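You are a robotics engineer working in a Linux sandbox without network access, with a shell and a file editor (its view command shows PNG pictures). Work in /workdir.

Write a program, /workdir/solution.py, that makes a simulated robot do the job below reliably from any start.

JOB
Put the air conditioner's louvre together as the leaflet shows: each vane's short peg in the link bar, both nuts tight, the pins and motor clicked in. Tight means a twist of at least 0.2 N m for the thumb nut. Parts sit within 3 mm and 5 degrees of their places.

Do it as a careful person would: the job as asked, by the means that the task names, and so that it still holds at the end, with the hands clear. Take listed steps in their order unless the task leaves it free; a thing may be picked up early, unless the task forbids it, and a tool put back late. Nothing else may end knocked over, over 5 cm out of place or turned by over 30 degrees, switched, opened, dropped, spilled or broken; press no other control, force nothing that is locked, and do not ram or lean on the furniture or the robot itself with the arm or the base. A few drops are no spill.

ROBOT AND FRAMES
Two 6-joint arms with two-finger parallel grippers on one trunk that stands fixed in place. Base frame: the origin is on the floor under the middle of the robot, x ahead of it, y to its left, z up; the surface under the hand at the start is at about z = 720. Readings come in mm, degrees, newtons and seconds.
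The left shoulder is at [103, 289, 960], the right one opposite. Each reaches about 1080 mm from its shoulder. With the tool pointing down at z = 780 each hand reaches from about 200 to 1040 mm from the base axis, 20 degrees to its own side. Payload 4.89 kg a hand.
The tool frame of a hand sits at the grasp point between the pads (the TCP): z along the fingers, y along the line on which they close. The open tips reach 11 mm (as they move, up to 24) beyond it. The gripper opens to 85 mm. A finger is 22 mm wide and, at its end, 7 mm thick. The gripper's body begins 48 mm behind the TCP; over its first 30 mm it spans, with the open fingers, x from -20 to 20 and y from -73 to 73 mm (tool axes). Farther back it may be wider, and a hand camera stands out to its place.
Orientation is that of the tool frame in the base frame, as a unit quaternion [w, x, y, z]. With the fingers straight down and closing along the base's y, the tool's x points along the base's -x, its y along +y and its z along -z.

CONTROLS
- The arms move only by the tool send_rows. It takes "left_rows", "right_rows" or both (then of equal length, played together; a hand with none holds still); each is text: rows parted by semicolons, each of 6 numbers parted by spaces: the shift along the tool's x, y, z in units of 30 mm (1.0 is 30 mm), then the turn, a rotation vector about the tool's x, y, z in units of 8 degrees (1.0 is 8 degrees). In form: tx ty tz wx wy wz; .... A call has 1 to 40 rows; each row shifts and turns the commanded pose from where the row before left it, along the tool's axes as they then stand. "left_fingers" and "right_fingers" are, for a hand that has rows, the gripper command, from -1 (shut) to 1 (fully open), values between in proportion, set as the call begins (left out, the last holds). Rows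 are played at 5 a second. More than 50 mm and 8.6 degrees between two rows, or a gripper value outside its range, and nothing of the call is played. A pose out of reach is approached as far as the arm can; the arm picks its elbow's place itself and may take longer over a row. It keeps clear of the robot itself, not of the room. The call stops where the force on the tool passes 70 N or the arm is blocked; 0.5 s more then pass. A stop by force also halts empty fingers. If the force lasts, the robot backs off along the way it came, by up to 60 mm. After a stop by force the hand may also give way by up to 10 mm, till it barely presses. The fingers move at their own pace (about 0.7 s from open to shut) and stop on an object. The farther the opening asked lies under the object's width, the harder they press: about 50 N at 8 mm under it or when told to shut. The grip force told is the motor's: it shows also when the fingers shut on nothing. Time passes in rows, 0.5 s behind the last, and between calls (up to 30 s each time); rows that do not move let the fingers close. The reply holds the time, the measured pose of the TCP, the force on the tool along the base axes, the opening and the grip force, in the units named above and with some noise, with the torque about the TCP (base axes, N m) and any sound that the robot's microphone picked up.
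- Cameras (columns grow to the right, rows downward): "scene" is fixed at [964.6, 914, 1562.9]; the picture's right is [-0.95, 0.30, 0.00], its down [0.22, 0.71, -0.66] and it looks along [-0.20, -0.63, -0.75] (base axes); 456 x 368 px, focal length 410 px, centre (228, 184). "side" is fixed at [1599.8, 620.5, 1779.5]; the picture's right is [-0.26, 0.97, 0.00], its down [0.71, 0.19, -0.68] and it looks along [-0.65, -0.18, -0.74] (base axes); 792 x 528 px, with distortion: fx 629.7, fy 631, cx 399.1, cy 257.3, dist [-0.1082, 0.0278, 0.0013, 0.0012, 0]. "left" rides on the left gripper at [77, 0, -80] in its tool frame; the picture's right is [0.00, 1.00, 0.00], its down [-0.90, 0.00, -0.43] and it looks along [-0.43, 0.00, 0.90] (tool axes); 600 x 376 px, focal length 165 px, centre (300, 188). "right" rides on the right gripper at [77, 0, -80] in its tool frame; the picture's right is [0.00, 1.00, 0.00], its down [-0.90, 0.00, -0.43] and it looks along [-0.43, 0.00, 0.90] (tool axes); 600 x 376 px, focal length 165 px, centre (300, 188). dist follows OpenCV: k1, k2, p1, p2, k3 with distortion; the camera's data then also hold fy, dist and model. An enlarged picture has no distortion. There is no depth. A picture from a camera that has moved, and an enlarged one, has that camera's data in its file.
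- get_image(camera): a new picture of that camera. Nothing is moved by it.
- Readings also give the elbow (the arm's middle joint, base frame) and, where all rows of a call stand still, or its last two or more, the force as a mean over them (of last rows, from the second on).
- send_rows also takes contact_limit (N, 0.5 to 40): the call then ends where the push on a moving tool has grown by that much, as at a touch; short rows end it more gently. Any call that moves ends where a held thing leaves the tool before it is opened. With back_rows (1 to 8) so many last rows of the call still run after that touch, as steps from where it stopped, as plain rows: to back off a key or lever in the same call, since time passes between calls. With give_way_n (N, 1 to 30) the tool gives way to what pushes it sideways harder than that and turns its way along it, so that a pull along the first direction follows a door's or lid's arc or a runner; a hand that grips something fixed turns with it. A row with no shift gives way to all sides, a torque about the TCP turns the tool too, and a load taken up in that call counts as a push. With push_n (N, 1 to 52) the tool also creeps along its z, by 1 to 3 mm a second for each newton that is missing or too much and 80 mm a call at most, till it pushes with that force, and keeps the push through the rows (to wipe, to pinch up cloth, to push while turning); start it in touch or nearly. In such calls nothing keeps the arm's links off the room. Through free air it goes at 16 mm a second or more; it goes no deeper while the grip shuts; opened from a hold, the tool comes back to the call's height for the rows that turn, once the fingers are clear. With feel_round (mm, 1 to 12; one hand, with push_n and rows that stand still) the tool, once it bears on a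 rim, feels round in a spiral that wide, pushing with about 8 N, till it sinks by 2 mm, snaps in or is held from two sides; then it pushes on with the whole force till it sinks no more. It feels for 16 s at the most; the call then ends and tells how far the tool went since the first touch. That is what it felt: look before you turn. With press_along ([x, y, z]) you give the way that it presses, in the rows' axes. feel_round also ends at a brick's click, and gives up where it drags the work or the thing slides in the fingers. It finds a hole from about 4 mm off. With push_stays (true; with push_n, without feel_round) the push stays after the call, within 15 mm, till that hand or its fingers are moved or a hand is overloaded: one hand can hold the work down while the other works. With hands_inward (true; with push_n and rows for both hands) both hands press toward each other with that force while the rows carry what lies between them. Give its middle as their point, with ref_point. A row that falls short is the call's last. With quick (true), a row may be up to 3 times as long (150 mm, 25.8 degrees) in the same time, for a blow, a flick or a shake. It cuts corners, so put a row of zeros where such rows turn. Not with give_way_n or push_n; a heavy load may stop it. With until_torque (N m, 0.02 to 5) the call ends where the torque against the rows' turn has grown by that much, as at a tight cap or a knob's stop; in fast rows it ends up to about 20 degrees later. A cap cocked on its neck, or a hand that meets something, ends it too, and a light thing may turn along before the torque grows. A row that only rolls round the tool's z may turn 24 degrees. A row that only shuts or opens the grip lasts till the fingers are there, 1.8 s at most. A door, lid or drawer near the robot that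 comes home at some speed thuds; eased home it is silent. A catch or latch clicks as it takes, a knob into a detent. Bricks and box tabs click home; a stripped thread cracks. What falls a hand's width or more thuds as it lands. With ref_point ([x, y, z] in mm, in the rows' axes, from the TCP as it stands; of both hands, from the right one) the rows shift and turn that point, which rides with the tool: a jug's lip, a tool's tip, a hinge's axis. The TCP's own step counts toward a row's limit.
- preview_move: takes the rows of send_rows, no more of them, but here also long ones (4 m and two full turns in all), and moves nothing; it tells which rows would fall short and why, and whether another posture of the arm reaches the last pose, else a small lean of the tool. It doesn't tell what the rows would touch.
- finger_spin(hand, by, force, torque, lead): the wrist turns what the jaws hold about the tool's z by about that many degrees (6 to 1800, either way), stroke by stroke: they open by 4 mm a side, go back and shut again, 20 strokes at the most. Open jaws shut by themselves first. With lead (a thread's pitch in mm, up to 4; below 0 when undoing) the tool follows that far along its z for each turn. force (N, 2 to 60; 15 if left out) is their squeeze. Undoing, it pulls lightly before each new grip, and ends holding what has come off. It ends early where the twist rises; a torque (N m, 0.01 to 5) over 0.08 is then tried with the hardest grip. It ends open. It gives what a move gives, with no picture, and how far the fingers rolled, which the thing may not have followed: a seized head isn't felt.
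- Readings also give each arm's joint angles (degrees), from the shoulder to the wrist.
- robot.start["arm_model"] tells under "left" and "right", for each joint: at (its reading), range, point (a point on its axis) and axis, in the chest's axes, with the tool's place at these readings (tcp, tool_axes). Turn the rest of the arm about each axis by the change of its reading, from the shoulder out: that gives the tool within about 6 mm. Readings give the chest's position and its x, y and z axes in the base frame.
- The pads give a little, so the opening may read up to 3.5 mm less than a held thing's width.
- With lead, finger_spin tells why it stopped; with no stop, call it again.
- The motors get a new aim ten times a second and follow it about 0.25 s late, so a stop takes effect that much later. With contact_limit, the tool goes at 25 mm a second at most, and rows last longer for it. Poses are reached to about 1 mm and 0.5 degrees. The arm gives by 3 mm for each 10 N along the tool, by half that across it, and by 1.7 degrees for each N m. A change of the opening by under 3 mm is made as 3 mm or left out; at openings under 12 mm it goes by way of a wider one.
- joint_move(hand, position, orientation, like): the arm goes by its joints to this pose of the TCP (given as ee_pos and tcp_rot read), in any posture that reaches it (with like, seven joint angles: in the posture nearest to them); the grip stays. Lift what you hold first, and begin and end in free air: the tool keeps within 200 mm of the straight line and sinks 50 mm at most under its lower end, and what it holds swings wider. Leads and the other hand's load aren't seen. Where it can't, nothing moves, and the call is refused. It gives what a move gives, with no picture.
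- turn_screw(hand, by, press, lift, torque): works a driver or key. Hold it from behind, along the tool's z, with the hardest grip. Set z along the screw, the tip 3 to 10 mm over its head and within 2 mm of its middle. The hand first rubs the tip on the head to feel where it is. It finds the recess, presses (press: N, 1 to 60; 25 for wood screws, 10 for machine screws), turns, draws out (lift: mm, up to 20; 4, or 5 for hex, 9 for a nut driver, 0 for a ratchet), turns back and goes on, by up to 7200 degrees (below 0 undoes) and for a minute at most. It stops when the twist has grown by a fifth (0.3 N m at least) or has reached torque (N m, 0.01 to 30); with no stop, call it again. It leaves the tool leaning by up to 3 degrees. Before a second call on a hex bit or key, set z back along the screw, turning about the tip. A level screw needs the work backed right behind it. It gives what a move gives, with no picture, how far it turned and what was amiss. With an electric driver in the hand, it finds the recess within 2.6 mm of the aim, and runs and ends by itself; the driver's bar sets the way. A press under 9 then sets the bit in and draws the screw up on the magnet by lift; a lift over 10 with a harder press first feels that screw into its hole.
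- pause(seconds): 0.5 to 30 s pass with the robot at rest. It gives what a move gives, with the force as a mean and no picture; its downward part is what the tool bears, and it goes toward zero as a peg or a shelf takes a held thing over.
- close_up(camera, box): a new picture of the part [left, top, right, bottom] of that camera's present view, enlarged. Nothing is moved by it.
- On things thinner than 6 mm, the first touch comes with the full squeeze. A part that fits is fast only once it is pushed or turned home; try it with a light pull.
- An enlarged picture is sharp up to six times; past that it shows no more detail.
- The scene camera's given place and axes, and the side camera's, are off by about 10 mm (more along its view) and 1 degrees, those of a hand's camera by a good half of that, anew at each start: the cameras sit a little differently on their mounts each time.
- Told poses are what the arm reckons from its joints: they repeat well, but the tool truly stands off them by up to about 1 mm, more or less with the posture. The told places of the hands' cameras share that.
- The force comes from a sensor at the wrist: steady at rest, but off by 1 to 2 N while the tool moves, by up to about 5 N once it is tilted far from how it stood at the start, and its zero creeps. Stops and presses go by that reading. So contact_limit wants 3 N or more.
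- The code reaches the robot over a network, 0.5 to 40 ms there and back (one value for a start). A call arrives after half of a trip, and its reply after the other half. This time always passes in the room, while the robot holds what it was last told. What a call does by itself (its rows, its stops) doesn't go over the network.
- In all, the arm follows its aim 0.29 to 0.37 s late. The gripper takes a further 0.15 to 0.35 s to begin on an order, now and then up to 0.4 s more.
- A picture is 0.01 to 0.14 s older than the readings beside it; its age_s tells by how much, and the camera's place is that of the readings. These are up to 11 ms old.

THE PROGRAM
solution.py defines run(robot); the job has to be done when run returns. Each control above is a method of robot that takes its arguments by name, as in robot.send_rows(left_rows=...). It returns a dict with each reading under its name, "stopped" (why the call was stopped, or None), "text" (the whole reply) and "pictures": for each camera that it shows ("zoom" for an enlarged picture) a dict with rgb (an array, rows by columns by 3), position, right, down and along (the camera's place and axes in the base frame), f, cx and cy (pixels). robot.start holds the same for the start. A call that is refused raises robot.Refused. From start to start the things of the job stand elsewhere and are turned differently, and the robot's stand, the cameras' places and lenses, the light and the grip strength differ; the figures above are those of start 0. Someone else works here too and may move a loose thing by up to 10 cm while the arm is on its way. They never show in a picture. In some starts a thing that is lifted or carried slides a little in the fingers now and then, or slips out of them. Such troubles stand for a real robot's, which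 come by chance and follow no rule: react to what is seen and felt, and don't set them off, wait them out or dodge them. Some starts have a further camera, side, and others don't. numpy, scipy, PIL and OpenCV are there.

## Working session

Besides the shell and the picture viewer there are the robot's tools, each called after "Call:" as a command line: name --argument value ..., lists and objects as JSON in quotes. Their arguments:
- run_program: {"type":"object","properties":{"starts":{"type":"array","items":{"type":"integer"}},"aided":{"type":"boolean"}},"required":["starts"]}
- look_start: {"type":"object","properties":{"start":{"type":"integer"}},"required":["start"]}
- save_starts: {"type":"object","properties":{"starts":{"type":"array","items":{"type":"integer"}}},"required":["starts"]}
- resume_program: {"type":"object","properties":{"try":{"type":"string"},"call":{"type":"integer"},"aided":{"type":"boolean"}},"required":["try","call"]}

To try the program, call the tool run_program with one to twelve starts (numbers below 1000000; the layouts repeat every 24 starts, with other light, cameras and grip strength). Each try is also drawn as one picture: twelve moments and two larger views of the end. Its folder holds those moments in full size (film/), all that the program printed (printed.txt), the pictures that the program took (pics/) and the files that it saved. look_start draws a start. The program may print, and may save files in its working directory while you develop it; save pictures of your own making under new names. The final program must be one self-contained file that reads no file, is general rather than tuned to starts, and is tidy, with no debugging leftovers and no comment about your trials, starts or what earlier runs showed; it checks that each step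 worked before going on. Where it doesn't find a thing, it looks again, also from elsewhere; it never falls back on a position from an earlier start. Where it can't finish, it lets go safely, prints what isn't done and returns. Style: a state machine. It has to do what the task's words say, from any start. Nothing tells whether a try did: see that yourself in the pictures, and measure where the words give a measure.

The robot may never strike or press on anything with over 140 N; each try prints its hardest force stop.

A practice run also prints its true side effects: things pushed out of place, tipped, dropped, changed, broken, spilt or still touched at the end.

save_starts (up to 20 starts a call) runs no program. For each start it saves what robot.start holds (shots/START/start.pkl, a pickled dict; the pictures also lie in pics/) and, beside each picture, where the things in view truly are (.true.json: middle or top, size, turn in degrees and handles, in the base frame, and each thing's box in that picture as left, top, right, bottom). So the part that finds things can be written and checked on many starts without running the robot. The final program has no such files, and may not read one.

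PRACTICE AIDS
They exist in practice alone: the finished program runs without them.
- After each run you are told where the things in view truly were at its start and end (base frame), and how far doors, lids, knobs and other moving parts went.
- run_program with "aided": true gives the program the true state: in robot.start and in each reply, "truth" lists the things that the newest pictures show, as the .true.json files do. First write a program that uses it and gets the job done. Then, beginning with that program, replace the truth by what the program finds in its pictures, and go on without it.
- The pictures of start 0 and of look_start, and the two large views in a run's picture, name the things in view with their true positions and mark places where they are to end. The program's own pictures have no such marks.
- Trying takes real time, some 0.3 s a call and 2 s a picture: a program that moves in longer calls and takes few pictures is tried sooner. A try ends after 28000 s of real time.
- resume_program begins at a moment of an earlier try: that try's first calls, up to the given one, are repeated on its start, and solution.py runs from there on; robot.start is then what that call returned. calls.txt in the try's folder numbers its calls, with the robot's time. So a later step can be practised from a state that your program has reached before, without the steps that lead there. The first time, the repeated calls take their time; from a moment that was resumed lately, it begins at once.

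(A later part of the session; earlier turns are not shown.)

```bash
cd /workdir && cat src/35_search.py src/40_arm.py
```

```text
# ---------------------------------------------------------------- finding things on the table

PLAN_LEVEL = TABLE + 16
LOOSE, STANDING = (8, 8, 8, 15, 15, 15), (10, 10, 0.4, 0.05, 0.05, 5)       # how far a pose may be off
DOUBTFUL, SURE = 0.45, 0.7      # shares of a thing's outline that the pictures bear out


def plan_view(views, middle, size, pixel, level=PLAN_LEVEL):
    """The views drawn as one picture from straight above, true to scale at that level; pixel is in mm."""
    height, (columns, rows) = 1e4, (np.array(size) / pixel).astype(int)
    camera = Pose([*middle[:2], level + height], np.diag([1.0, -1.0, -1.0]))
    plan = dict(rgb=np.zeros((rows, columns, 3), np.float32), f=height / pixel, cx=columns / 2, cy=rows / 2)
    places = View(plan, camera).on_level(np.mgrid[:rows, :columns][::-1].transpose(1, 2, 0), level)
    nearest, source = np.full((rows, columns), np.inf), np.zeros((rows, columns), np.uint8)
    for number, view in enumerate(views, 1):
        coarse = places[::4, ::4]
        shown = view.shows(coarse.reshape(-1, 3)).reshape(coarse.shape[:2]).astype(np.uint8)
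        shown = cv2.resize(cv2.erode(shown, np.ones((3, 3))), (columns, rows), interpolation=cv2.INTER_NEAREST)
        distance = np.where(shown, np.linalg.norm(places - view.camera.p, axis=2), np.inf)
        shrink = pixel * view.f / (view.camera.p[2] - level)
        rgb = cv2.GaussianBlur(view.rgb, (0, 0), max(0.35 * shrink, 0.1))
        better = distance < nearest
        plan["rgb"][better] = cv2.remap(rgb, view.project(places).astype(np.float32), None, cv2.INTER_CUBIC)[better]
        nearest[better], source[better] = distance[better], number
    plan = View(plan, camera)
    plan.valid = plan.valid * (source > 0) * (cv2.morphologyEx(source, cv2.MORPH_GRADIENT, np.ones((7, 7))) == 0)
    plan.valid = plan.valid.astype(np.float32)
    return plan


def paint_map(view, paint):
    """How well each pixel has that paint (0 to 1)."""
    red, _, blue = view.smooth.transpose(2, 0, 1)
    measures = ((red - blue) / (red + blue + 20), 0.05), (view.smooth.mean(2), 25)
    return np.prod([np.clip(np.minimum(measure - low, high - measure) / soft + 0.7, 0, 1)
                    for (measure, soft), (low, high) in zip(measures, paint)], axis=0) * view.valid


@functools.lru_cache(None)
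def template(kind, way):
    """A thing that lies that way, as seen from above and from the middle of its paint.

    Gives its pose, its edge samples, the directions across them, places on the paint and places just beside it."""
    patch = way.patch or kind.shape
    centre, radius = patch.bounds
    pose = Pose(-way.rotation @ centre, way.rotation)
    eye, steps = pose.local(1e4 * EZ), np.linspace(-radius - 5, radius + 5, 90)
    places = grid(steps, steps, [0])
    on, near, beside = (patch.hides(eye, pose.local(places - 2 * radius * EZ), swell) for swell in (-0.8, 2, 5))
    samples, across, _ = kind.shape.visible_outline(eye)
    pose = pose.shifted(-np.median(pose(samples)[:, 2]) * EZ)
    return (pose, evenly(pose(samples), 90), evenly(across @ pose.R.T, 90),
            evenly(places[on], 23), evenly(places[beside & ~near], 23))


def likely_poses(kind, plan, most):
    """The poses at which the plan looks most like a thing of that kind."""
    centre, radius = kind.shape.bounds
    pixel = (plan.camera.p[2] - PLAN_LEVEL) / plan.f
    tolerance = int(np.ceil((0.8 + radius / 70) / pixel))
    margin = int((radius + 25) / pixel)
    edges = [layer - cv2.blur(layer, (int(20 / pixel),) * 2) for layer in plan.edge_maps(tolerance)]
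    paints = list({way.paint for way in kind.ways})
    maps = np.pad(edges + [paint_map(plan, paint) for paint in paints], ((0, 0), (margin,) * 2, (margin,) * 2))
    strides = np.array([1, maps.shape[2], maps[0].size])

    def mean_at(seeds, places, layers):
        offsets = np.round(places[:, :2] * [1, -1] / pixel) @ strides[:2] + layers * strides[2]
        return maps.ravel()[seeds[:, None] + offsets.astype(int)].mean(1)

    found = []
    for way in kind.ways:
        paint = DIRECTIONS + paints.index(way.paint)
        seeds = np.argwhere(cv2.blur(maps[paint], (3, 3))[::tolerance, ::tolerance] > 0.4) @ strides[1::-1] * tolerance
        for yaw in np.arange(0, way.period, np.degrees(1.5 * tolerance * pixel / radius)):
            turned = Pose(R=turn(EZ, yaw))
            pose, *places = template(kind, way)
            samples, across, on, beside = map(turned, places)
            hopeful = seeds[mean_at(seeds, on[::3], paint) > 0.45]
            scores = (mean_at(hopeful, samples, plan.layers(across)) * mean_at(hopeful, on, paint)
                      * (1 - 0.6 * mean_at(hopeful, beside, paint)))
            found += [(scores[i], hopeful[i], turned, pose) for i in np.argsort(-scores)[:4 * most] if scores[i] > 0.03]
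    poses = []
    for score, seed, turned, pose in sorted(found, key=lambda entry: -entry[0])[:100 * most]:
        pose = turned.shifted(plan.on_level(np.array(divmod(seed, strides[1])[::-1]) - margin, PLAN_LEVEL)) @ pose
        near = [other for other in poses if np.linalg.norm((pose(centre) - other(centre))[:2]) < 8 + 0.2 * radius]
        if len(near) < 4 and all(np.trace(pose.R.T @ other.R) < 2.7 for other in near):
            poses.append(pose)
            if len(poses) == most:
                break
    return poses


def settle(kind, rough, views):
    """The thing that the views show at about that pose in the plan; its height and tilt are still unknown."""
    shape = kind.shape
    middle, radius = rough(shape.bounds[0]), shape.bounds[1]
    views = [view for view in views if view.shows(rough(evenly(shape.balls[:, :3], 20))).any()]
    if not views:
        return Thing(kind, rough, 0.0)
    sight = min(([*middle[:2], PLAN_LEVEL] - view.camera.p for view in views), key=np.linalg.norm)
    balls = placed(shape.balls, rough)
    rises = TABLE - (balls[:, 2] - balls[:, 3]).min() + np.arange(0, 27 if kind.loose else 1, 2.0)
    aside = np.arange(-1, 2) * (0.5 + radius / 80) if kind.loose else np.arange(-9, 10, 1.5)
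    shifts = (np.outer(rises, sight / sight[2])[:, None] + grid(aside, aside, [0])).reshape(-1, 3)
    axes = axes_from(EZ, np.cross(EZ, rough.z if abs(rough.z[2]) < 0.9 else rough.x))
    options = []
    for tip in Rotation.from_rotvec(kind.wobble @ axes.T, degrees=True).as_matrix():
        pose = Pose(middle + tip @ (rough.p - middle), tip @ rough.R)
        scores = sum(view.agreement(shape, pose, shifts, 2) for view in views)
        options.append((scores.max(), pose.shifted(shifts[scores.argmax()])))
    start = max(options, key=lambda option: option[0])[1]
    reaches = np.array([1.5, 1.2, 1, 0.8, 0.6, 0.5, 0.4]) * (1 + min(radius, 100) / 70)
    return Thing(kind, *fit(shape, start, views, reaches, LOOSE if kind.loose else STANDING))


def overlap(thing, other):
    """The share of the thing that lies in the other one, or over it."""
    shape, pose = other.body
    below = thing.pose(evenly(thing.kind.shape.balls[:, :3], 40)) - 40 * EZ
    return shape.hides(pose.local(below.mean(0) + 1e4 * EZ), pose.local(below), 2.0).mean()


def find(kinds, plan, views):
    """The things of these kinds that the pictures show, the surest first.

    Kinds maps each kind to the number of poses that are tried for it."""
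    things = []
    tried = [settle(kind, pose, views) for kind, most in kinds.items() for pose in likely_poses(kind, plan, most)]
    for thing in sorted(tried, key=lambda thing: -thing.support):
        rivals = [other for other in things if 0.5 < other.kind.shape.bounds[1] / thing.kind.shape.bounds[1] < 2]
        if thing.support > DOUBTFUL and all(overlap(thing, other) < 0.6 for other in rivals):
            things.append(thing)
    return things


# ---------------------------------------------------------------- hands and arms

OPEN = 85.0
PAD_WIDTH, PAD_LENGTH, PAD_THICKNESS, PAD_SKIN = 21.8, 37.3, 6.75, 1.65
CAMERA_MOUNT = Pose([76.7, 0, -79.7], Rotation.from_rotvec([-19.95, -19.95, 88.38], degrees=True).as_matrix())
CAMERA_SIZE, CAMERA_FOCUS, SHARPEST_ZOOM = np.array([600, 376]), 165.2, 6.0

UPPER_ARM, FOREARM, WRIST_OFFSET, WRIST_LINK, TOOL_LENGTH = 425.0, 392.0, 134.0, 100.0, 242.0
RIGHT_BASE = np.array([60.0, -420.0, 960.0])
JOINT_RANGES = np.array([[-100, 115], [-60, 110], [10, 160], [-60, 265], [12, 165], [-172, 172]], float)


def fingertip(width):
    """How far the tips reach beyond the TCP at this opening; the fingers swing on 57 mm links."""
    return np.sqrt(57.15 ** 2 - (width / 2 - 5.7) ** 2) - 32.35


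@functools.lru_cache(None)
def hand_shape(width):
    """The gripper at an opening: its solids, and the edges of the pads that its own camera sees."""
    hand, tip, side = Shape(grain=2.5), fingertip(width), PAD_WIDTH / 2
    root = tip - PAD_LENGTH
    for sign in (-1, 1):
        inner, skin, outer = sign * (width / 2 + np.array([0, PAD_SKIN, PAD_THICKNESS]))
        for x, near, far, back, front in ((side, 0, PAD_THICKNESS, root, tip), (7, 3, 13.5, root, tip - 5.5),
                                          (14, 0.5, 34, root - 21, root - 1)):
            ys = sorted(sign * (width / 2 + np.array([near, far])))
            hand.solid([-x, ys[0], back], [x, ys[1], front])
        ys = sorted(sign * np.array([width / 4 + 3, max(62, width / 2 + 32)]))
        hand.solid([-20, ys[0], -85], [20, ys[1], root - 19])
        hand.line([side, skin, root + 1], [side, skin, tip - 5], EX, EX, 2, -sign * EY)
        hand.line([side, outer, root + 1], [side, outer, tip - 5], EX, EX, 2)
        hand.line([-side, inner, root + 1], [-side, inner, tip - 5], -sign * EY, -sign * EY, 2, sign * EY)
        hand.line([5 - side, inner, tip], [side - 5, inner, tip], EZ, -sign * EY, 1, sign * EY)
        hand.line([side, skin + sign / 2, root], [side, outer - sign / 2, root], EX, EX, 0.7, -EZ)
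    hand.solid([-18, -30, -90], [18, 30, -48])
    hand.solid([-42, -42, -175], [42, 42, -88])
    hand.solid([-64, -18, -122], [-32, 18, -63])
    hand.solid([40, -10, -126], [80, 10, -100])
    hand.solid([84, -18, -116], [104, 18, -72])
    hand.solid([64, -18, -116], [90, 18, -90])
    return hand


def viewpoint(target, camera_bearing, distance, lean=0.0, above_axis=12.0):
    """The tool pose whose camera sees the target from that distance, well above the fingers.

    The line of sight is lean degrees off the vertical, pointing toward the camera's bearing."""
    across = heading(camera_bearing - 90)
    sight = turn(across, lean) @ -EZ
    along = turn(across, -above_axis) @ sight
    camera = Pose(target - distance * sight, axes_from(along, np.cross(along, across)))
    return camera @ CAMERA_MOUNT.inverse()


class Arm:
    """One arm with its gripper and camera. The left arm is the mirror image of the right one."""

    def __init__(self, robot, name, readings):
        self.robot, self.name, self.readings = robot, name, readings
        self.mirror = np.array([1.0, -1.0 if name == "left" else 1.0, 1.0])
        self.base = RIGHT_BASE * self.mirror
        self.mount = CAMERA_MOUNT
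        self.load, self.grasp = None, None      # the held part's kind, and the tool's pose in its frame

    # readings

    def read(self, key):
        return np.array(self.readings[f"{self.name}_{key}"], float)

    @property
    def pose(self):
        return Pose(self.read("ee_pos"), Rotation.from_quat(np.roll(self.read("tcp_rot"), -1)).as_matrix())

    @property
    def joints(self):
        return np.delete(self.read("joint angles"), 2)

    @property
    def width(self):
        return float(self.read("grip_width"))

    @property
    def hand(self):
        return hand_shape(round(self.width * 2) / 2)

    # kinematics

    def solve(self, pose):
        """The joint angles that give this tool pose with the elbow up, or None."""
        x, z = pose.x * self.mirror, pose.z * self.mirror
        wrist = pose.p * self.mirror - RIGHT_BASE - TOOL_LENGTH * z
        radius = np.hypot(*wrist[:2])
        if radius < 2 * WRIST_OFFSET:
            return None
        swing = np.arctan2(wrist[1], wrist[0]) - np.arcsin(WRIST_OFFSET / radius)
        cos, sin = np.cos(swing), np.sin(swing)
        ahead, aside = z[0] * cos + z[1] * sin, z[1] * cos - z[0] * sin
        pitch = np.arctan2(-ahead, -z[2])
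        out = wrist[0] * cos + wrist[1] * sin - WRIST_LINK * np.cos(pitch)
        up = wrist[2] + WRIST_LINK * np.sin(pitch)
        bend = (out ** 2 + up ** 2 - UPPER_ARM ** 2 - FOREARM ** 2) / (2 * UPPER_ARM * FOREARM)
        if abs(bend) > 1:
            return None
        elbow = np.arccos(bend)
        shoulder = np.arctan2(out, up) - np.arctan2(FOREARM * np.sin(elbow), UPPER_ARM + FOREARM * bend)
        inward = np.array([-cos * np.cos(pitch), -sin * np.cos(pitch), np.sin(pitch)])
        roll = np.arctan2(z @ np.cross(inward, x), x @ inward)
        joints = np.degrees([swing, shoulder, elbow, shoulder + elbow - pitch, np.arccos(np.clip(aside, -1, 1)), roll])
        return joints if np.all((joints > JOINT_RANGES[:, 0]) & (joints < JOINT_RANGES[:, 1])) else None

    def posture(self, joints):
        """The tool's pose at these joint angles, and balls along the links."""
        swing, shoulder, elbow, wrist_bend, wrist_turn, roll = joints
        ahead, aside = heading(swing), heading(swing + 90)
        upper, fore, link = (ahead * np.sin(a) + EZ * np.cos(a) for a in
                             np.radians([shoulder, shoulder + elbow, shoulder + elbow - wrist_bend + 90]))
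        at_elbow = RIGHT_BASE + UPPER_ARM * upper
        at_forearm = at_elbow + FOREARM * fore
        at_bend = at_forearm + WRIST_OFFSET * aside
        wrist = at_bend + WRIST_LINK * link
        z = turn(link, -wrist_turn) @ aside
        x = turn(z, roll) @ -link
        links = ((at_elbow, at_elbow + 140 * aside, 65), (at_elbow, at_forearm, 50),
                 (at_forearm - 20 * aside, at_bend, 46), (at_bend - 15 * link, wrist, 46),
                 (wrist - 15 * z, wrist + 90 * z, 44))
        balls = [[*(a + (b - a) * share) * self.mirror, radius] for a, b, radius in links
                 for share in np.linspace(0, 1, int(np.linalg.norm(b - a) / radius) + 2)]
        x, z = x * self.mirror, z * self.mirror
        return Pose(wrist * self.mirror + TOOL_LENGTH * z, np.column_stack([x, np.cross(z, x), z])), np.array(balls)

    def balls(self, joints, width=None, loaded=True):
        """Balls that fill the links, the hand and its load."""
        pose, links = self.posture(joints)
        groups = [links, placed((self.hand if width is None else hand_shape(width)).balls, pose)]
        if loaded and self.load:
            groups.append(placed(self.load.shape.balls, pose @ self.grasp.inverse()))
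        return np.vstack(groups)

    # calls

    def call(self, control, **arguments):
        reply = getattr(self.robot, control)(**arguments)
        if "clock" in reply:
            self.readings.update(reply)
        return reply

    def send(self, twists, width=None, **options):
        """Plays twists (mm, radians) as rows; gives why the robot stopped early, or None."""
        rows = [" ".join(f"{v:.5f}" for v in twist / np.repeat([30, np.radians(8)], 3)) for twist in twists]
        if width is not None:
            options[f"{self.name}_fingers"] = float(np.clip(2 * width / OPEN - 1, -1, 1))
        for first in range(0, len(rows), 40):
            stopped = self.call("send_rows", **{f"{self.name}_rows": ";".join(rows[first:first + 40])},
                                **options)["stopped"]
            if stopped:
                return stopped
        return None

    def follow(self, poses, rest=1, **options):
        poses = [self.pose, *poses]
        return self.send([a.twist_to(b) for a, b in zip(poses, poses[1:])] + [np.zeros(6)] * rest, **options)

    def straight(self, goal, step=ROW_SHIFT, **options):
        start = self.pose
        distance, angle = start.gap_to(goal)
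        count = int(max(distance / step, angle / ROW_TURN)) + 1
        return self.follow([start.toward(goal, (i + 1) / count) for i in range(count)], **options)

    def shift(self, by, step=ROW_SHIFT, **options):
        return self.straight(self.pose.shifted(by), step, **options)

    def grip(self, width):
        self.send([np.zeros(6)] * 6, width=width)

    # pictures

    def take_picture(self, box, screens=()):
        picture = self.call("close_up", camera=self.name, box=[float(v) for v in box])["pictures"]["zoom"]
        told = axes_from(picture["along"], picture["down"])
        tool = Pose(self.pose.p, told @ CAMERA_MOUNT.R.T)
        return View(picture, tool @ self.mount, tool, [(self.hand, tool), *screens])

    def look_at(self, points, screens=()):
        """A picture that is enlarged as far as it still shows all these points."""
        seen = (self.pose @ self.mount).local(points)
        pixels = np.clip(CAMERA_SIZE / 2 + CAMERA_FOCUS * seen[:, :2] / np.maximum(seen[:, 2:], 1), 0, CAMERA_SIZE)
        half = CAMERA_SIZE / 2 * max((np.ptp(pixels, axis=0) / CAMERA_SIZE).max(), 1 / SHARPEST_ZOOM)
        middle = np.clip((pixels.min(0) + pixels.max(0)) / 2, half, CAMERA_SIZE - half)
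        return self.take_picture(np.clip([middle - half, middle + half], 0, CAMERA_SIZE).ravel(), screens)

    def calibrate(self):
        """Finds how the camera truly sits on the hand from pictures of the open fingers; gives the support."""
        views = [self.take_picture(box) for box in ([170, 190, 270, 310], [330, 190, 430, 310])]
        for view in views:
            view.camera, view.screens = Pose(), []
        hand, nominal = hand_shape(OPEN + 0.2), CAMERA_MOUNT.inverse()
        shifts = grid(np.arange(-15, 15.1, 0.75), np.arange(-15, 15.1, 0.75), np.arange(-24, 24.1, 1.5))
        scores = sum(view.agreement(hand, nominal, shifts, 2) for view in views)
        tool, quality = fit(hand, nominal.shifted(shifts[scores.argmax()]), views,
                            (1, 1, 0.7, 0.7, 0.5, 0.4, 0.3, 0.3, 0.3), (30, 30, 30, 4, 4, 4))
        self.mount = tool.inverse()
        return quality
```

```bash
cd /workdir && cat src/50_planning.py src/55_cell.py; cat dev/lib2.py dev/e8.py dev/mock.py dev/base.py dev/s1.py dev/truth.py dev/m.py
```

```text
# ---------------------------------------------------------------- ways through the room

ROOM = 25.0     # the gap that is kept on the way


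def sweep(arm, start, end):
    """Joint angles from start to end, a row apart."""
    if np.abs(end - start).max() < 0.01:
        return []
    poses = [arm.posture(joints)[0] for joints in np.linspace(start, end, 7)]
    pace = max((np.array(a.gap_to(b)) / [ROW_SHIFT, ROW_TURN]).max() for a, b in zip(poses, poses[1:]))
    return list(np.linspace(start, end, int(6.2 * pace) + 2)[1:])


def route(arm, end, clearance):
    """Tool poses that lead to these joint angles, over what stands in the way; None if there is no way."""
    start, raising = arm.joints, np.array([0, -1, 0, -1, 0, 0])
    needed = min(ROOM, clearance(start) - 2, clearance(end) - 2)
    for first, last in sorted(itertools.product((0, 4, 9, 16, 26), repeat=2), key=sum):
        stops = [start, start + first * raising, end + last * raising, end]
        if all(JOINT_RANGES[3, 0] - 5 < stop[3] for stop in stops):
            way = [joints for a, b in zip(stops, stops[1:]) for joints in sweep(arm, a, b)]
            if all(clearance(joints) >= needed for joints in way):
                return [arm.posture(joints)[0] for joints in way]
    return None


# ---------------------------------------------------------------- the work place

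RASTER = ((420, -280), (720, -260), (420, 60), (720, 100), (990, 200), (1000, 560), (720, 470), (440, 420))
PARKED = np.array([-28.0, -19.0, 127.0, 108.0, 90.0])
SHELF = Shape()
SHELF.solid([540, -1500, 1410], [2000, 1500, 1500])
BACKGROUND = Shape()        # the room that is left to the leaflet, behind the trays
for depth, height in ((60, 110), (110, 200), (160, 270)):
    BACKGROUND.solid([depth, -420, 0], [600, 420, height])


class Cell:
    """The two arms, and what they know of the things on the table."""

    def __init__(self, robot):
        readings = dict(robot.start)
        self.arms = Arm(robot, "left", readings), Arm(robot, "right", readings)
        self.things = []            # what lies on the table
        self.fitted = []            # what is in the frame, with poses in the frame
        self.surroundings = [(SHELF, Pose())]
        self.surveys = 0

    def other(self, arm):
        return self.arms[arm is self.arms[0]]

    def nearest_arm(self, place):
        return min(self.arms, key=lambda arm: np.linalg.norm(place - arm.base))

    def all_of(self, kind):
        return [thing for thing in self.things if thing.kind is kind]

    @property
    def frame(self):
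        return self.all_of(FRAME)[0]

    def assembly(self):
        return [(part.kind.shape, self.frame.pose @ part.pose) for part in self.fitted]

    def bodies(self, without=None):
        return [thing.body for thing in self.things if thing is not without] + self.assembly() + self.surroundings

    # moving

    def clearance(self, arm, joints, alone=False):
        balls = arm.balls(joints)
        gap = min(gap_to_shapes(balls, self.bodies()), (balls[:, 2] - balls[:, 3]).min() - TABLE)
        other = self.other(arm)
        return gap if alone else min(gap, gap_between(balls, other.balls(other.joints)))

    def go(self, arm, joints):
        way = route(arm, joints, functools.partial(self.clearance, arm))
        if way is None:
            raise Setback(f"the {arm.name} arm has no clear way")
        if way and (arm.follow(way) or arm.pose.gap_to(way[-1])[0] > 8):
            raise Setback(f"the {arm.name} arm did not arrive")

    def park(self, arm):
        if np.abs(arm.joints[:5] - PARKED).max() > 3:
            self.go(arm, np.r_[PARKED, np.clip(arm.joints[5], -160, 160)])

    def travel(self, arm, pose):
        """Takes the tool to that pose, after getting an empty other hand out of the way."""
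        joints = arm.solve(pose)
        if joints is None:
            raise Setback(f"the {arm.name} arm does not reach")
        if self.other(arm).load is None:
            self.park(self.other(arm))
        self.go(arm, joints)

    # looking

    def vantage(self, arm, target, distance, earlier=None):
        """A tool pose from which the camera sees the target: from above, or 30 degrees off an earlier view."""
        options = []
        for lean, camera_bearing in itertools.product((-25, -12, 0, 12, 25, 38), range(self.surveys * 7, 360, 20)):
            pose = viewpoint(target, camera_bearing, distance, lean, 16)
            joints, eye = arm.solve(pose), pose(CAMERA_MOUNT.p)
            if joints is not None:
                cost = abs(lean)
                if earlier:
                    cost = 0.3 * cost + abs(angle_between(eye - target, earlier.camera.p - target) - 30)
                options.append((cost + 0.06 * np.abs(joints - arm.joints).max(), joints, pose, eye))
        screens = [thing.body for thing in self.all_of(FRAME)] + self.assembly()
        options.sort(key=lambda option: option[0] + 30 * any(
            shape.hides(at.local(option[3]), at.local(target[None] + 30 * EZ), 12)[0] for shape, at in screens))
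        for _, joints, pose, _ in options:
            if self.clearance(arm, joints, alone=True) > ROOM:
                return pose
        raise Setback("there is no place to look from")

    def view_of(self, arm, target, radius, distance, earlier=None):
        self.travel(arm, self.vantage(arm, target, distance, earlier))
        camera = arm.pose @ arm.mount
        return arm.look_at(target + radius * np.array([camera.y, -camera.y]), self.assembly())

    def survey(self):
        """Looks over the whole table, each time from other places."""
        side = -1 if self.surveys % 3 == 2 else 1
        places = [np.array([x, side * y, PLAN_LEVEL]) + 45 * heading(140 * self.surveys) * min(self.surveys, 1)
                  for x, y in RASTER]
        views = [self.view_of(self.nearest_arm(place), place, 225, 400) for place in places]
        self.surveys += 1
        middle, size = [720, 130 * side], [1000, 1250]
        fixtures = find(dict.fromkeys(FIXTURES, 4), plan_view(views, middle, size, 2.5), views)
        parts = find({kind: 4 * kind.count + 4 for kind in PARTS}, plan_view(views, middle, size, 1.5), views)
        return views, fixtures, parts

import pickle,time,os
np.set_printoptions(precision=2,suppress=True,linewidth=170)
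DATA=[]
def keep(v,tag,**k):
    DATA.append(dict(tag=tag,rgb=v.rgb.astype(np.uint8),f=v.f,cx=v.centre[0]+.5,cy=v.centre[1]+.5,cam=(v.camera.p,v.camera.R),tool=(v.tool.p,v.tool.R),w=k.pop('w',85),**k)); return v
def save(name='data.pkl'): pickle.dump(DATA,open(name,'wb'))
def run(robot):
    try: main(robot)
    except Exception as e:
        import traceback; tb=traceback.extract_tb(e.__traceback__); print('CRASH',repr(e),' < '.join(f'{f.name}:{f.lineno}' for f in tb[::-1][:6]))
    finally:
        if DATA: save()
def main(robot):
    c=Cell(robot); t0=time.time()
    for a in c.arms: q=a.calibrate()
    t=time.process_time(); views,fx,parts=c.survey(); print('survey cpu',time.process_time()-t,'wall',time.time()-t0)
    for v in views: keep(v,'s')
    c.things=[t for k in FIXTURES for t in [t for t in fx if t.kind is k][:1]]+[t for t in parts if t.support>.6]
    done=[]
    for k,n in((VANE,3),(MOTOR,1),(NUT,2),(PIN,2)):
        for t in c.all_of(k):
            m=t.middle
            if n and all(np.linalg.norm(m-d)>60 for d in done):
                n-=1; done.append(m); a=c.nearest_arm(m)
                try:
                    v=keep(c.view_of(a,m,100,270),'a',target=m); keep(c.view_of(a,m,100,270,v),'b',target=m)
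                except Setback as e: print(e,m)
class Mock:
    def __init__(s,n=0):
        s.start={k:v for k,v in pickle.load(open(f'/workdir/shots/{n%24}/start.pkl','rb')).items() if k!='pictures'}; s.rd=dict(s.start); s.rows=0; s.calls=0
        s.arms={h:Arm(None,h,s.rd) for h in('left','right')}
    class Refused(Exception): pass
    def send_rows(s,**k):
        s.calls+=1
        for h,a in s.arms.items():
            if h+'_rows' in k:
                P=a.pose; q=a.joints
                for r in k[h+'_rows'].split(';'):
                    t=np.array(r.split(),float); s.rows+=1
                    assert np.linalg.norm(t[:3])*30<50 and (np.linalg.norm(t[3:])*8<8.6 or (np.linalg.norm(t[3:5])<1e-3 and abs(t[5])*8<=24)),t
                    P=P.nudged(t*np.repeat([30,np.radians(8)],3)); q1=a.solve(P)
                    if q1 is not None: q=q1
                    else: print('   mock: no ik on the way',h,q)
                s.rd[h+'_ee_pos']=P.p; s.rd[h+'_tcp_rot']=np.roll(Rotation.from_matrix(P.R).as_quat(),1); s.rd[h+'_joint angles']=np.insert(q,2,0)
                if h+'_fingers' in k: s.rd[h+'_grip_width']=(k[h+'_fingers']+1)*42.5
        return dict(s.rd,stopped=None,text='')
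    def close_up(s,camera,box):
        c=s.arms[camera].pose@CAMERA_MOUNT; z=600/(box[2]-box[0])
        return dict(pictures=dict(zoom=dict(rgb=np.full((376,600,3),100,np.uint8),f=165.2*z,cx=(300-box[0])*z,cy=(188-box[1])*z,along=c.z,down=c.y)))
import pickle,sys,glob,time,json
for f in sorted(glob.glob('/workdir/src/*.py')): exec(compile(open(f).read(),f,'exec'))
np.set_printoptions(precision=2,suppress=True,linewidth=170)
def told(p):
    U,_,Vt=np.linalg.svd(np.column_stack([p['right'],p['down'],p['along']])); return Pose(p['position'],U@Vt)
def draw(v,items,scale=2,g=0.7):
    im=(255*(v.rgb[:,:,::-1]/255.)**g).astype(np.uint8); im=cv2.resize(im,None,fx=scale,fy=scale,interpolation=cv2.INTER_CUBIC)
    for shape,pose in items:
        m=v.match(shape,pose,0.5)
        for r in m:
            u=(v.project(r[:3])+0.5)*scale-0.5
            ok=r[8]>0.1 and abs(r[6])<0.35+0.8*r[7]
            cv2.circle(im,tuple(int(x) for x in np.round(u*8)),8,(0,255,0) if ok else (0,0,255),-1,cv2.LINE_AA,3)
    return im
sys.path.insert(0,'/workdir'); from montage import mont
def joint_fit(make,par,free,poses,obs,cal,reaches,fitcal=True,pose_slack=None,perview=0):
    """obs: list of (view, hand, told pose, [object keys]); make(par)->dict of shapes"""
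    hands=sorted(cal); keys=sorted(poses); nf=len(free)
    pv=[np.zeros(6) for _ in obs]
    N=nf+6*len(hands)+6*len(keys)+(6*len(obs) if perview else 0)
    for reach in reaches:
        S=make(par); Sd=[make({**par,k:par[k]+0.01}) for k in free]
        JJ=[];MM=[]
        for oi,(v,h,t,ks) in enumerate(obs):
            v.camera=(t@cal[h]).nudged(pv[oi])
            for k in ks:
                sh=S[k.split('#')[0]]; m=v.match(sh,poses[k],reach)
                if not len(m): continue
                J=np.zeros((len(m),N)); eye=poses[k].local(v.camera.p)
                P0=sh.outline(eye)[0]; idx=np.linalg.norm(poses[k].local(m[:,:3])[:,None]-P0,axis=2).argmin(1)
                for i,sd in enumerate(Sd):
                    P1=sd[k.split('#')[0]].outline(eye)[0]
                    if len(P1)==len(P0): J[:,i]=(((P1-P0)[idx]@poses[k].R.T)*m[:,3:6]).sum(1)/0.01
                o=nf+6*hands.index(h); J[:,o:o+6]=-twist_slopes(m,v.camera)
                if perview: o=nf+6*len(hands)+6*len(keys)+6*oi; J[:,o:o+6]=-twist_slopes(m,v.camera)
                o=nf+6*len(hands)+6*keys.index(k); J[:,o:o+6]=twist_slopes(m,poses[k])
                JJ.append(J);MM.append(m)
        J=np.vstack(JJ);M=np.vstack(MM)
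        sg=[1.0]*nf+([10]*3+[.03]*3 if fitcal else [1e-4]*3+[1e-7]*3)*len(hands)+(pose_slack or [10]*3+[.1]*3)*len(keys)
        pull=np.zeros(N)
        if perview: sg+=[perview*.1]*3*len(obs)*2; sg=np.array(sg); sg[N-6*len(obs):]=np.tile([perview*.1]*3+[perview*1e-4]*3,len(obs)); pull[N-6*len(obs):]=-np.concatenate(pv)
        st,info=robust_step(J,M,reach,pull,np.diag(1/np.array(sg)**2))
        par={**par,**{k:par[k]+st[i] for i,k in enumerate(free)}}
        for i,h in enumerate(hands): cal[h]=cal[h].nudged(st[nf+6*i:nf+6*i+6])
        for i,k in enumerate(keys): poses[k]=poses[k].nudged(st[nf+6*len(hands)+6*i:][:6])
        if perview:
            for i in range(len(obs)): pv[i]=pv[i]+st[nf+6*len(hands)+6*len(keys)+6*i:][:6]
    print('support',support(M),'mad',np.median(np.abs(M[M[:,8]>.5,6])))
    sd=np.sqrt(np.diag(np.linalg.inv(info)))
    print({k:'%.2f+-%.2f'%(par[k],sd[i]) for i,k in enumerate(free)})
    for h in hands: tw=Pose().twist_to(cal[h]); print(h,tw[:3],np.degrees(tw[3:]))
    for k in keys: print(k,poses[k].p,Rotation.from_matrix(poses[k].R).as_euler('ZYX',degrees=True))
    if perview:
        for i in range(len(obs)): print(obs[i][1],pv[i][:3],np.degrees(pv[i][3:]))
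    return par
def loadD(path):
    D=pickle.load(open(path,'rb'))
    for d in D:
        d['v']=View(d,Pose(*d['cam']),Pose(*d['tool']),[(hand_shape(round(d['w']*2)/2),Pose(*d['tool']))])
    return D
def tri(*obs):
    A=np.zeros((3,3));b=np.zeros(3)
    for v,px in obs:
        r=unit(v.rays(np.array(px,float))); M=np.eye(3)-np.outer(r,r); A+=M; b+=M@v.camera.p
    X=np.linalg.solve(A,b); return X
def dimfit(make,par,free,poses,views,reaches,perview=4,slack=None):
    obs=[(v,'c',v.camera,ks) for v,ks in views]
    cams=[v.camera for v,_ in views]
    par=joint_fit(make,par,free,poses,obs,dict(c=Pose()),reaches,fitcal=False,perview=perview,pose_slack=slack)
    S=make(par); ims=[draw(v,[(S[k.split('#')[0]],poses[k]) for k in ks],1.5) for v,ks in views]
    for (v,_),c in zip(views,cams): v.camera=c
    return par,ims
def loadS(run):
    M=pickle.load(open('/workdir/dev/mounts.pkl','rb')); D=loadD(run+'/data.pkl')
    for d in D:
        if (run,d['hand']) in M: d['v'].camera=d['v'].tool@Pose(*M[run,d['hand']])
    return D
def bgr(v,g=.7): return (255*(np.clip(v.rgb[:,:,::-1],0,255)/255.)**g).astype(np.uint8)
exec(open('/workdir/dev/base.py').read()); exec(open('/workdir/dev/truth.py').read())
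def overlay(plan,things,s=1):
    im=cv2.resize(bgr(plan),None,fx=s,fy=s,interpolation=cv2.INTER_CUBIC)
    for t in things:
        col=(0,255,0) if t.support>.7 else (0,255,255) if t.support>.55 else (0,0,255)
        P=t.pose(t.kind.shape.visible_outline(t.pose.local(plan.camera.p))[0])
        for u in (plan.project(P)+.5)*s-.5: cv2.circle(im,tuple(int(x) for x in np.round(u*8)),4,col,-1,cv2.LINE_AA,3)
    return im
def summary(T,ks): return ' | '.join(k.name.split()[-1]+' '+' '.join('%d'%(100*t.support) for t in [t for t in T if t.kind is k][:k.count+2]) for k in ks)
if __name__=='__main__':
  ims=[]
  for n in eval(sys.argv[1]):
    run=sorted(glob.glob(f'/workdir/runs/01[01]_start{n}')+glob.glob(f'/workdir/runs/012_start{n}'))[-1]
    D=loadS(run); V=[d['v'] for d in D if d['tag']=='s']
    t=time.time(); fx=find(dict.fromkeys(FIXTURES,4),plan_view(V,[720,130],[1000,1250],2.5),V); t1=time.time()
    plan=plan_view(V,[720,130],[1000,1250],1.5); P=find({k:4*k.count+4 for k in PARTS},plan,V)
    print(n,'%.1f %.1f'%(t1-t,time.time()-t1),summary(fx+P,FIXTURES+PARTS))
    ims.append(overlay(plan,[t for k in FIXTURES+PARTS for t in [t for t in fx+P if t.kind is k][:k.count]]))
  cv2.imwrite('/workdir/v/a.png',mont(ims,3,1))
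import json,glob
def things(n):
    best=[]
    for f in glob.glob(f'/workdir/shots/{n%24}/pics/*.true.json'):
        t=json.load(open(f))['things']
        if len(t)>len(best): best=t
    return bestcat: dev/m.py: No such file or directory
```

```bash
cd /workdir && cat m.py montage.py; ls runs runs/012_start36 runs/012_start36/pics | head -80; cat runs/012_start36/printed.txt; cat shots/0/pics/*scene*.true.json | head -c 3500
```

```text
import sys,glob
from montage import *
run=sorted(glob.glob('runs/*'))[-1] if sys.argv[1]=='-' else sys.argv[1]
fs=[f for f in sorted(glob.glob(run+'/pics/*.png')) if '/000_' not in f]
sel=eval('fs['+sys.argv[2]+']') if len(sys.argv)>2 and ':' in sys.argv[2] else ([fs[int(i)] for i in sys.argv[2].split(',')] if len(sys.argv)>2 else fs)
g=float(sys.argv[5]) if len(sys.argv)>5 else 0.7
ims=[]
for f in sel:
    im=(255*(cv2.imread(f)/255.)**g).astype(np.uint8); cv2.putText(im,f.split('/')[-1][:-4],(5,15),0,0.5,(0,255,255),1); ims.append(im)
print(len(fs))
cv2.imwrite('v/a.png',mont(ims,int(sys.argv[3]) if len(sys.argv)>3 else 3,float(sys.argv[4]) if len(sys.argv)>4 else 1))
import sys,pickle,numpy as np,cv2
def mont(ims,cols,scale=1):
    h=max(i.shape[0] for i in ims);w=max(i.shape[1] for i in ims)
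    rows=(len(ims)+cols-1)//cols
    o=np.zeros((rows*h,cols*w,3),np.uint8)
    for k,i in enumerate(ims):
        o[k//cols*h:k//cols*h+i.shape[0],k%cols*w:k%cols*w+i.shape[1]]=i
    return cv2.resize(o,None,fx=scale,fy=scale,interpolation=cv2.INTER_AREA if scale<1 else cv2.INTER_CUBIC) if scale!=1 else o
if __name__=='__main__':
    for part in range(2):
        ims=[]
        for n in range(part*12,part*12+12):
            s=pickle.load(open(f'shots/{n}/start.pkl','rb'))
            im=s['pictures']['scene']['rgb'][:,:,::-1].copy()
            cv2.putText(im,str(n),(5,20),0,0.7,(0,255,255),2)
            ims.append(im)
        cv2.imwrite(f'v/scene{part}.png',mont(ims,4))
runs:
003_start0
004_start0
005_start0
006_start0
007_start0
008_start0
009_start0
010_start24
010_start25
010_start26
010_start27
010_start28
010_start29
010_start30
010_start31
010_start32
010_start33
010_start34
010_start35
011_start36
011_start37
011_start38
011_start39
011_start40
011_start41
011_start42
011_start43
011_start44
011_start45
011_start46
011_start47
012_start36

runs/012_start36:
calls.txt
data.pkl
film
film.png
pics
printed.txt
solution.py

runs/012_start36/pics:
000_left.json
000_left.png
000_right.json
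000_right.png
000_scene.json
000_scene.png
000_side.json
000_side.png
001_zoom.json
001_zoom.png
002_zoom.json
002_zoom.png
003_zoom.json
003_zoom.png
004_zoom.json
004_zoom.png
007_zoom.json
007_zoom.png
010_zoom.json
010_zoom.png
014_zoom.json
014_zoom.png
016_zoom.json
016_zoom.png
019_zoom.json
019_zoom.png
021_zoom.json
021_zoom.png
024_zoom.json
024_zoom.png
026_zoom.json
026_zoom.png
029_zoom.json
029_zoom.png
031_zoom.json
031_zoom.png
survey cpu 32.405390451 wall 60.451138496398926
wall 128.46213555335999 2 /workdir/runs/012_start36 [':', '389352', 'kB', 'VmRSS:']
{"time_s": 0.0, "things": [{"name": "louvre frame", "centre": [768.0, 241.0, 805.0], "size": [300.0, 84.0, 170.0], "yaw": 145.0, "tilt": 0, "foot_top_z": [720.0, 890.0], "box": [158, 132, 280, 219]}, {"name": "link bar", "centre": [523.0, -21.0, 748.0], "size": [226.0, 12.0, 24.0], "yaw": -45.0, "tilt": 0, "foot_top_z": [736.0, 760.0], "box": [237, 97, 304, 123]}, {"name": "louvre vane", "centre": [838.0, 436.0, 735.0], "size": [15.0, 39.0, 138.0], "yaw": -64.0, "tilt": 93, "foot_top_z": [723.0, 747.0], "box": [200, 231, 224, 285]}, {"name": "louvre vane", "centre": [942.0, 417.0, 739.0], "size": [15.0, 39.0, 138.0], "yaw": 13.0, "tilt": 84, "foot_top_z": [716.0, 762.0], "box": [153, 234, 178, 291]}, {"name": "louvre vane", "centre": [1056.0, 485.0, 733.0], "size": [15.0, 39.0, 138.0], "yaw": -134.0, "tilt": 96, "foot_top_z": [714.0, 752.0], "box": [86, 292, 151, 315]}, {"name": "louvre vane", "centre": [915.0, 366.0, 730.0], "size": [15.0, 39.0, 138.0], "yaw": -64.0, "tilt": 90, "foot_top_z": [719.0, 742.0], "box": [146, 224, 196, 260]}, {"name": "louvre vane", "centre": [838.0, 437.0, 731.0], "size": [15.0, 39.0, 138.0], "yaw": 116.0, "tilt": 90, "foot_top_z": [722.0, 740.0], "box": [188, 240, 238, 279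]}, {"name": "louvre vane", "centre": [899.0, 297.0, 736.0], "size": [15.0, 39.0, 138.0], "yaw": 58.0, "tilt": 97, "foot_top_z": [719.0, 753.0], "box": [160, 195, 186, 236]}, {"name": "louvre vane", "centre": [910.0, 548.0, 734.0], "size": [15.0, 39.0, 138.0], "yaw": -138.0, "tilt": 93, "foot_top_z": [720.0, 748.0], "box": [161, 297, 226, 327]}, {"name": "top rail", "centre": [569.0, 25.0, 741.0], "size": [296.0, 34.0, 10.0], "yaw": -45.0, "tilt": 0, "foot_top_z": [736.0, 746.0], "box": [216, 102, 309, 142]}, {"name": "thumb nut", "centre": [414.0, -102.0, 734.0], "size": [27.0, 26.0, 20.0], "yaw": 153.0, "tilt": 0, "foot_top_z": [724.0, 744.0], "box": [288, 86, 296, 94]}, {"name": "thumb nut", "centre": [599.0, 92.0, 733.0], "size": [27.0, 26.0, 20.0], "yaw": 147.0, "tilt": 90, "foot_top_z": [716.0, 750.0], "box": [254, 135, 264, 145]}, {"name": "pivot pin", "centre": [432.0, 90.0, 731.0], "size": [14.0, 14.0, 31.0], "yaw": -28.0, "tilt": 90, "foot_top_z": [723.0, 739.0]}, {"name": "pivot pin", "centre": [473.0, -89.0, 731.0], "size": [14.0, 14.0, 31.0], "yaw": -58.0, "tilt": 90, "foot_top_z": [723.0, 739.0]}, {"name": "pivot pin", "centre": [533.0, 129.0, 727.0], "size": [14.0, 14.0, 31.0], "yaw": 68.0, "tilt": 90, "foot_top_z": [717.0, 737.0], "box": [279, 143, 290, 148]}, {"name": "pivot pin", "centre": [457.0, -58.0, 731.0], "size": [14.0, 14.0, 31.0], "yaw": 26.0, "tilt": 90, "foot_top_z": [723.0, 739.0]}]}
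```

View /workdir/start0/pics/000_side.png

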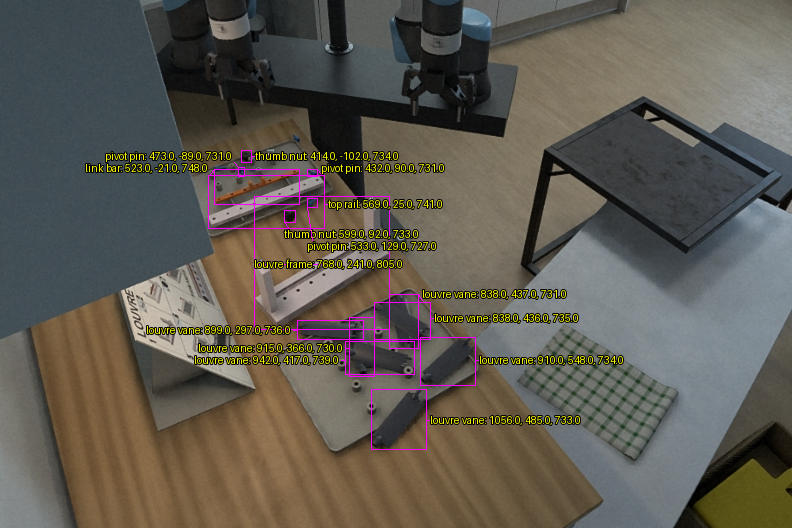

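```bash
cd /workdir && python3 m.py runs/012_start36 2:10 3 0.9 && cp v/a.png v/b.png && python3 m.py runs/012_start36 10:22 3 0.9; cat runs/012_start36/calls.txt | head -70 | cut -c1-150
```

```text
26
26
1 0.1 s close_up
2 0.1 s close_up
3 0.6 s close_up
4 0.6 s close_up
5 2.3 s send_rows
6 4.1 s send_rows
7 4.1 s close_up
8 6.5 s send_rows
9 6.6 s close_up
10 9.4 s send_rows
11 12.6 s send_rows
12 12.6 s close_up
13 15.1 s send_rows
14 15.1 s close_up
15 19.2 s send_rows
16 19.2 s close_up
17 21.8 s send_rows
18 21.9 s close_up
19 24.3 s send_rows
20 24.3 s close_up
21 26.6 s send_rows
22 26.6 s close_up
23 59.6 s send_rows
24 59.6 s close_up
25 61.5 s send_rows
26 61.5 s close_up
27 64.6 s send_rows
28 64.6 s close_up
29 66.4 s send_rows
30 66.5 s close_up
31 69.2 s send_rows
32 69.2 s close_up
33 71.0 s send_rows
34 71.0 s close_up
35 75.1 s send_rows
36 78.3 s send_rows
37 78.4 s close_up
38 80.0 s send_rows
39 80.0 s close_up
40 82.7 s send_rows
41 82.7 s close_up
42 84.4 s send_rows
43 84.4 s close_up
44 87.5 s send_rows
45 89.7 s send_rows
46 89.7 s close_up
47 91.4 s send_rows
48 91.4 s close_up
49 94.3 s send_rows
50 97.4 s send_rows
51 97.4 s close_up
52 99.1 s send_rows
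53 99.1 s close_up
```

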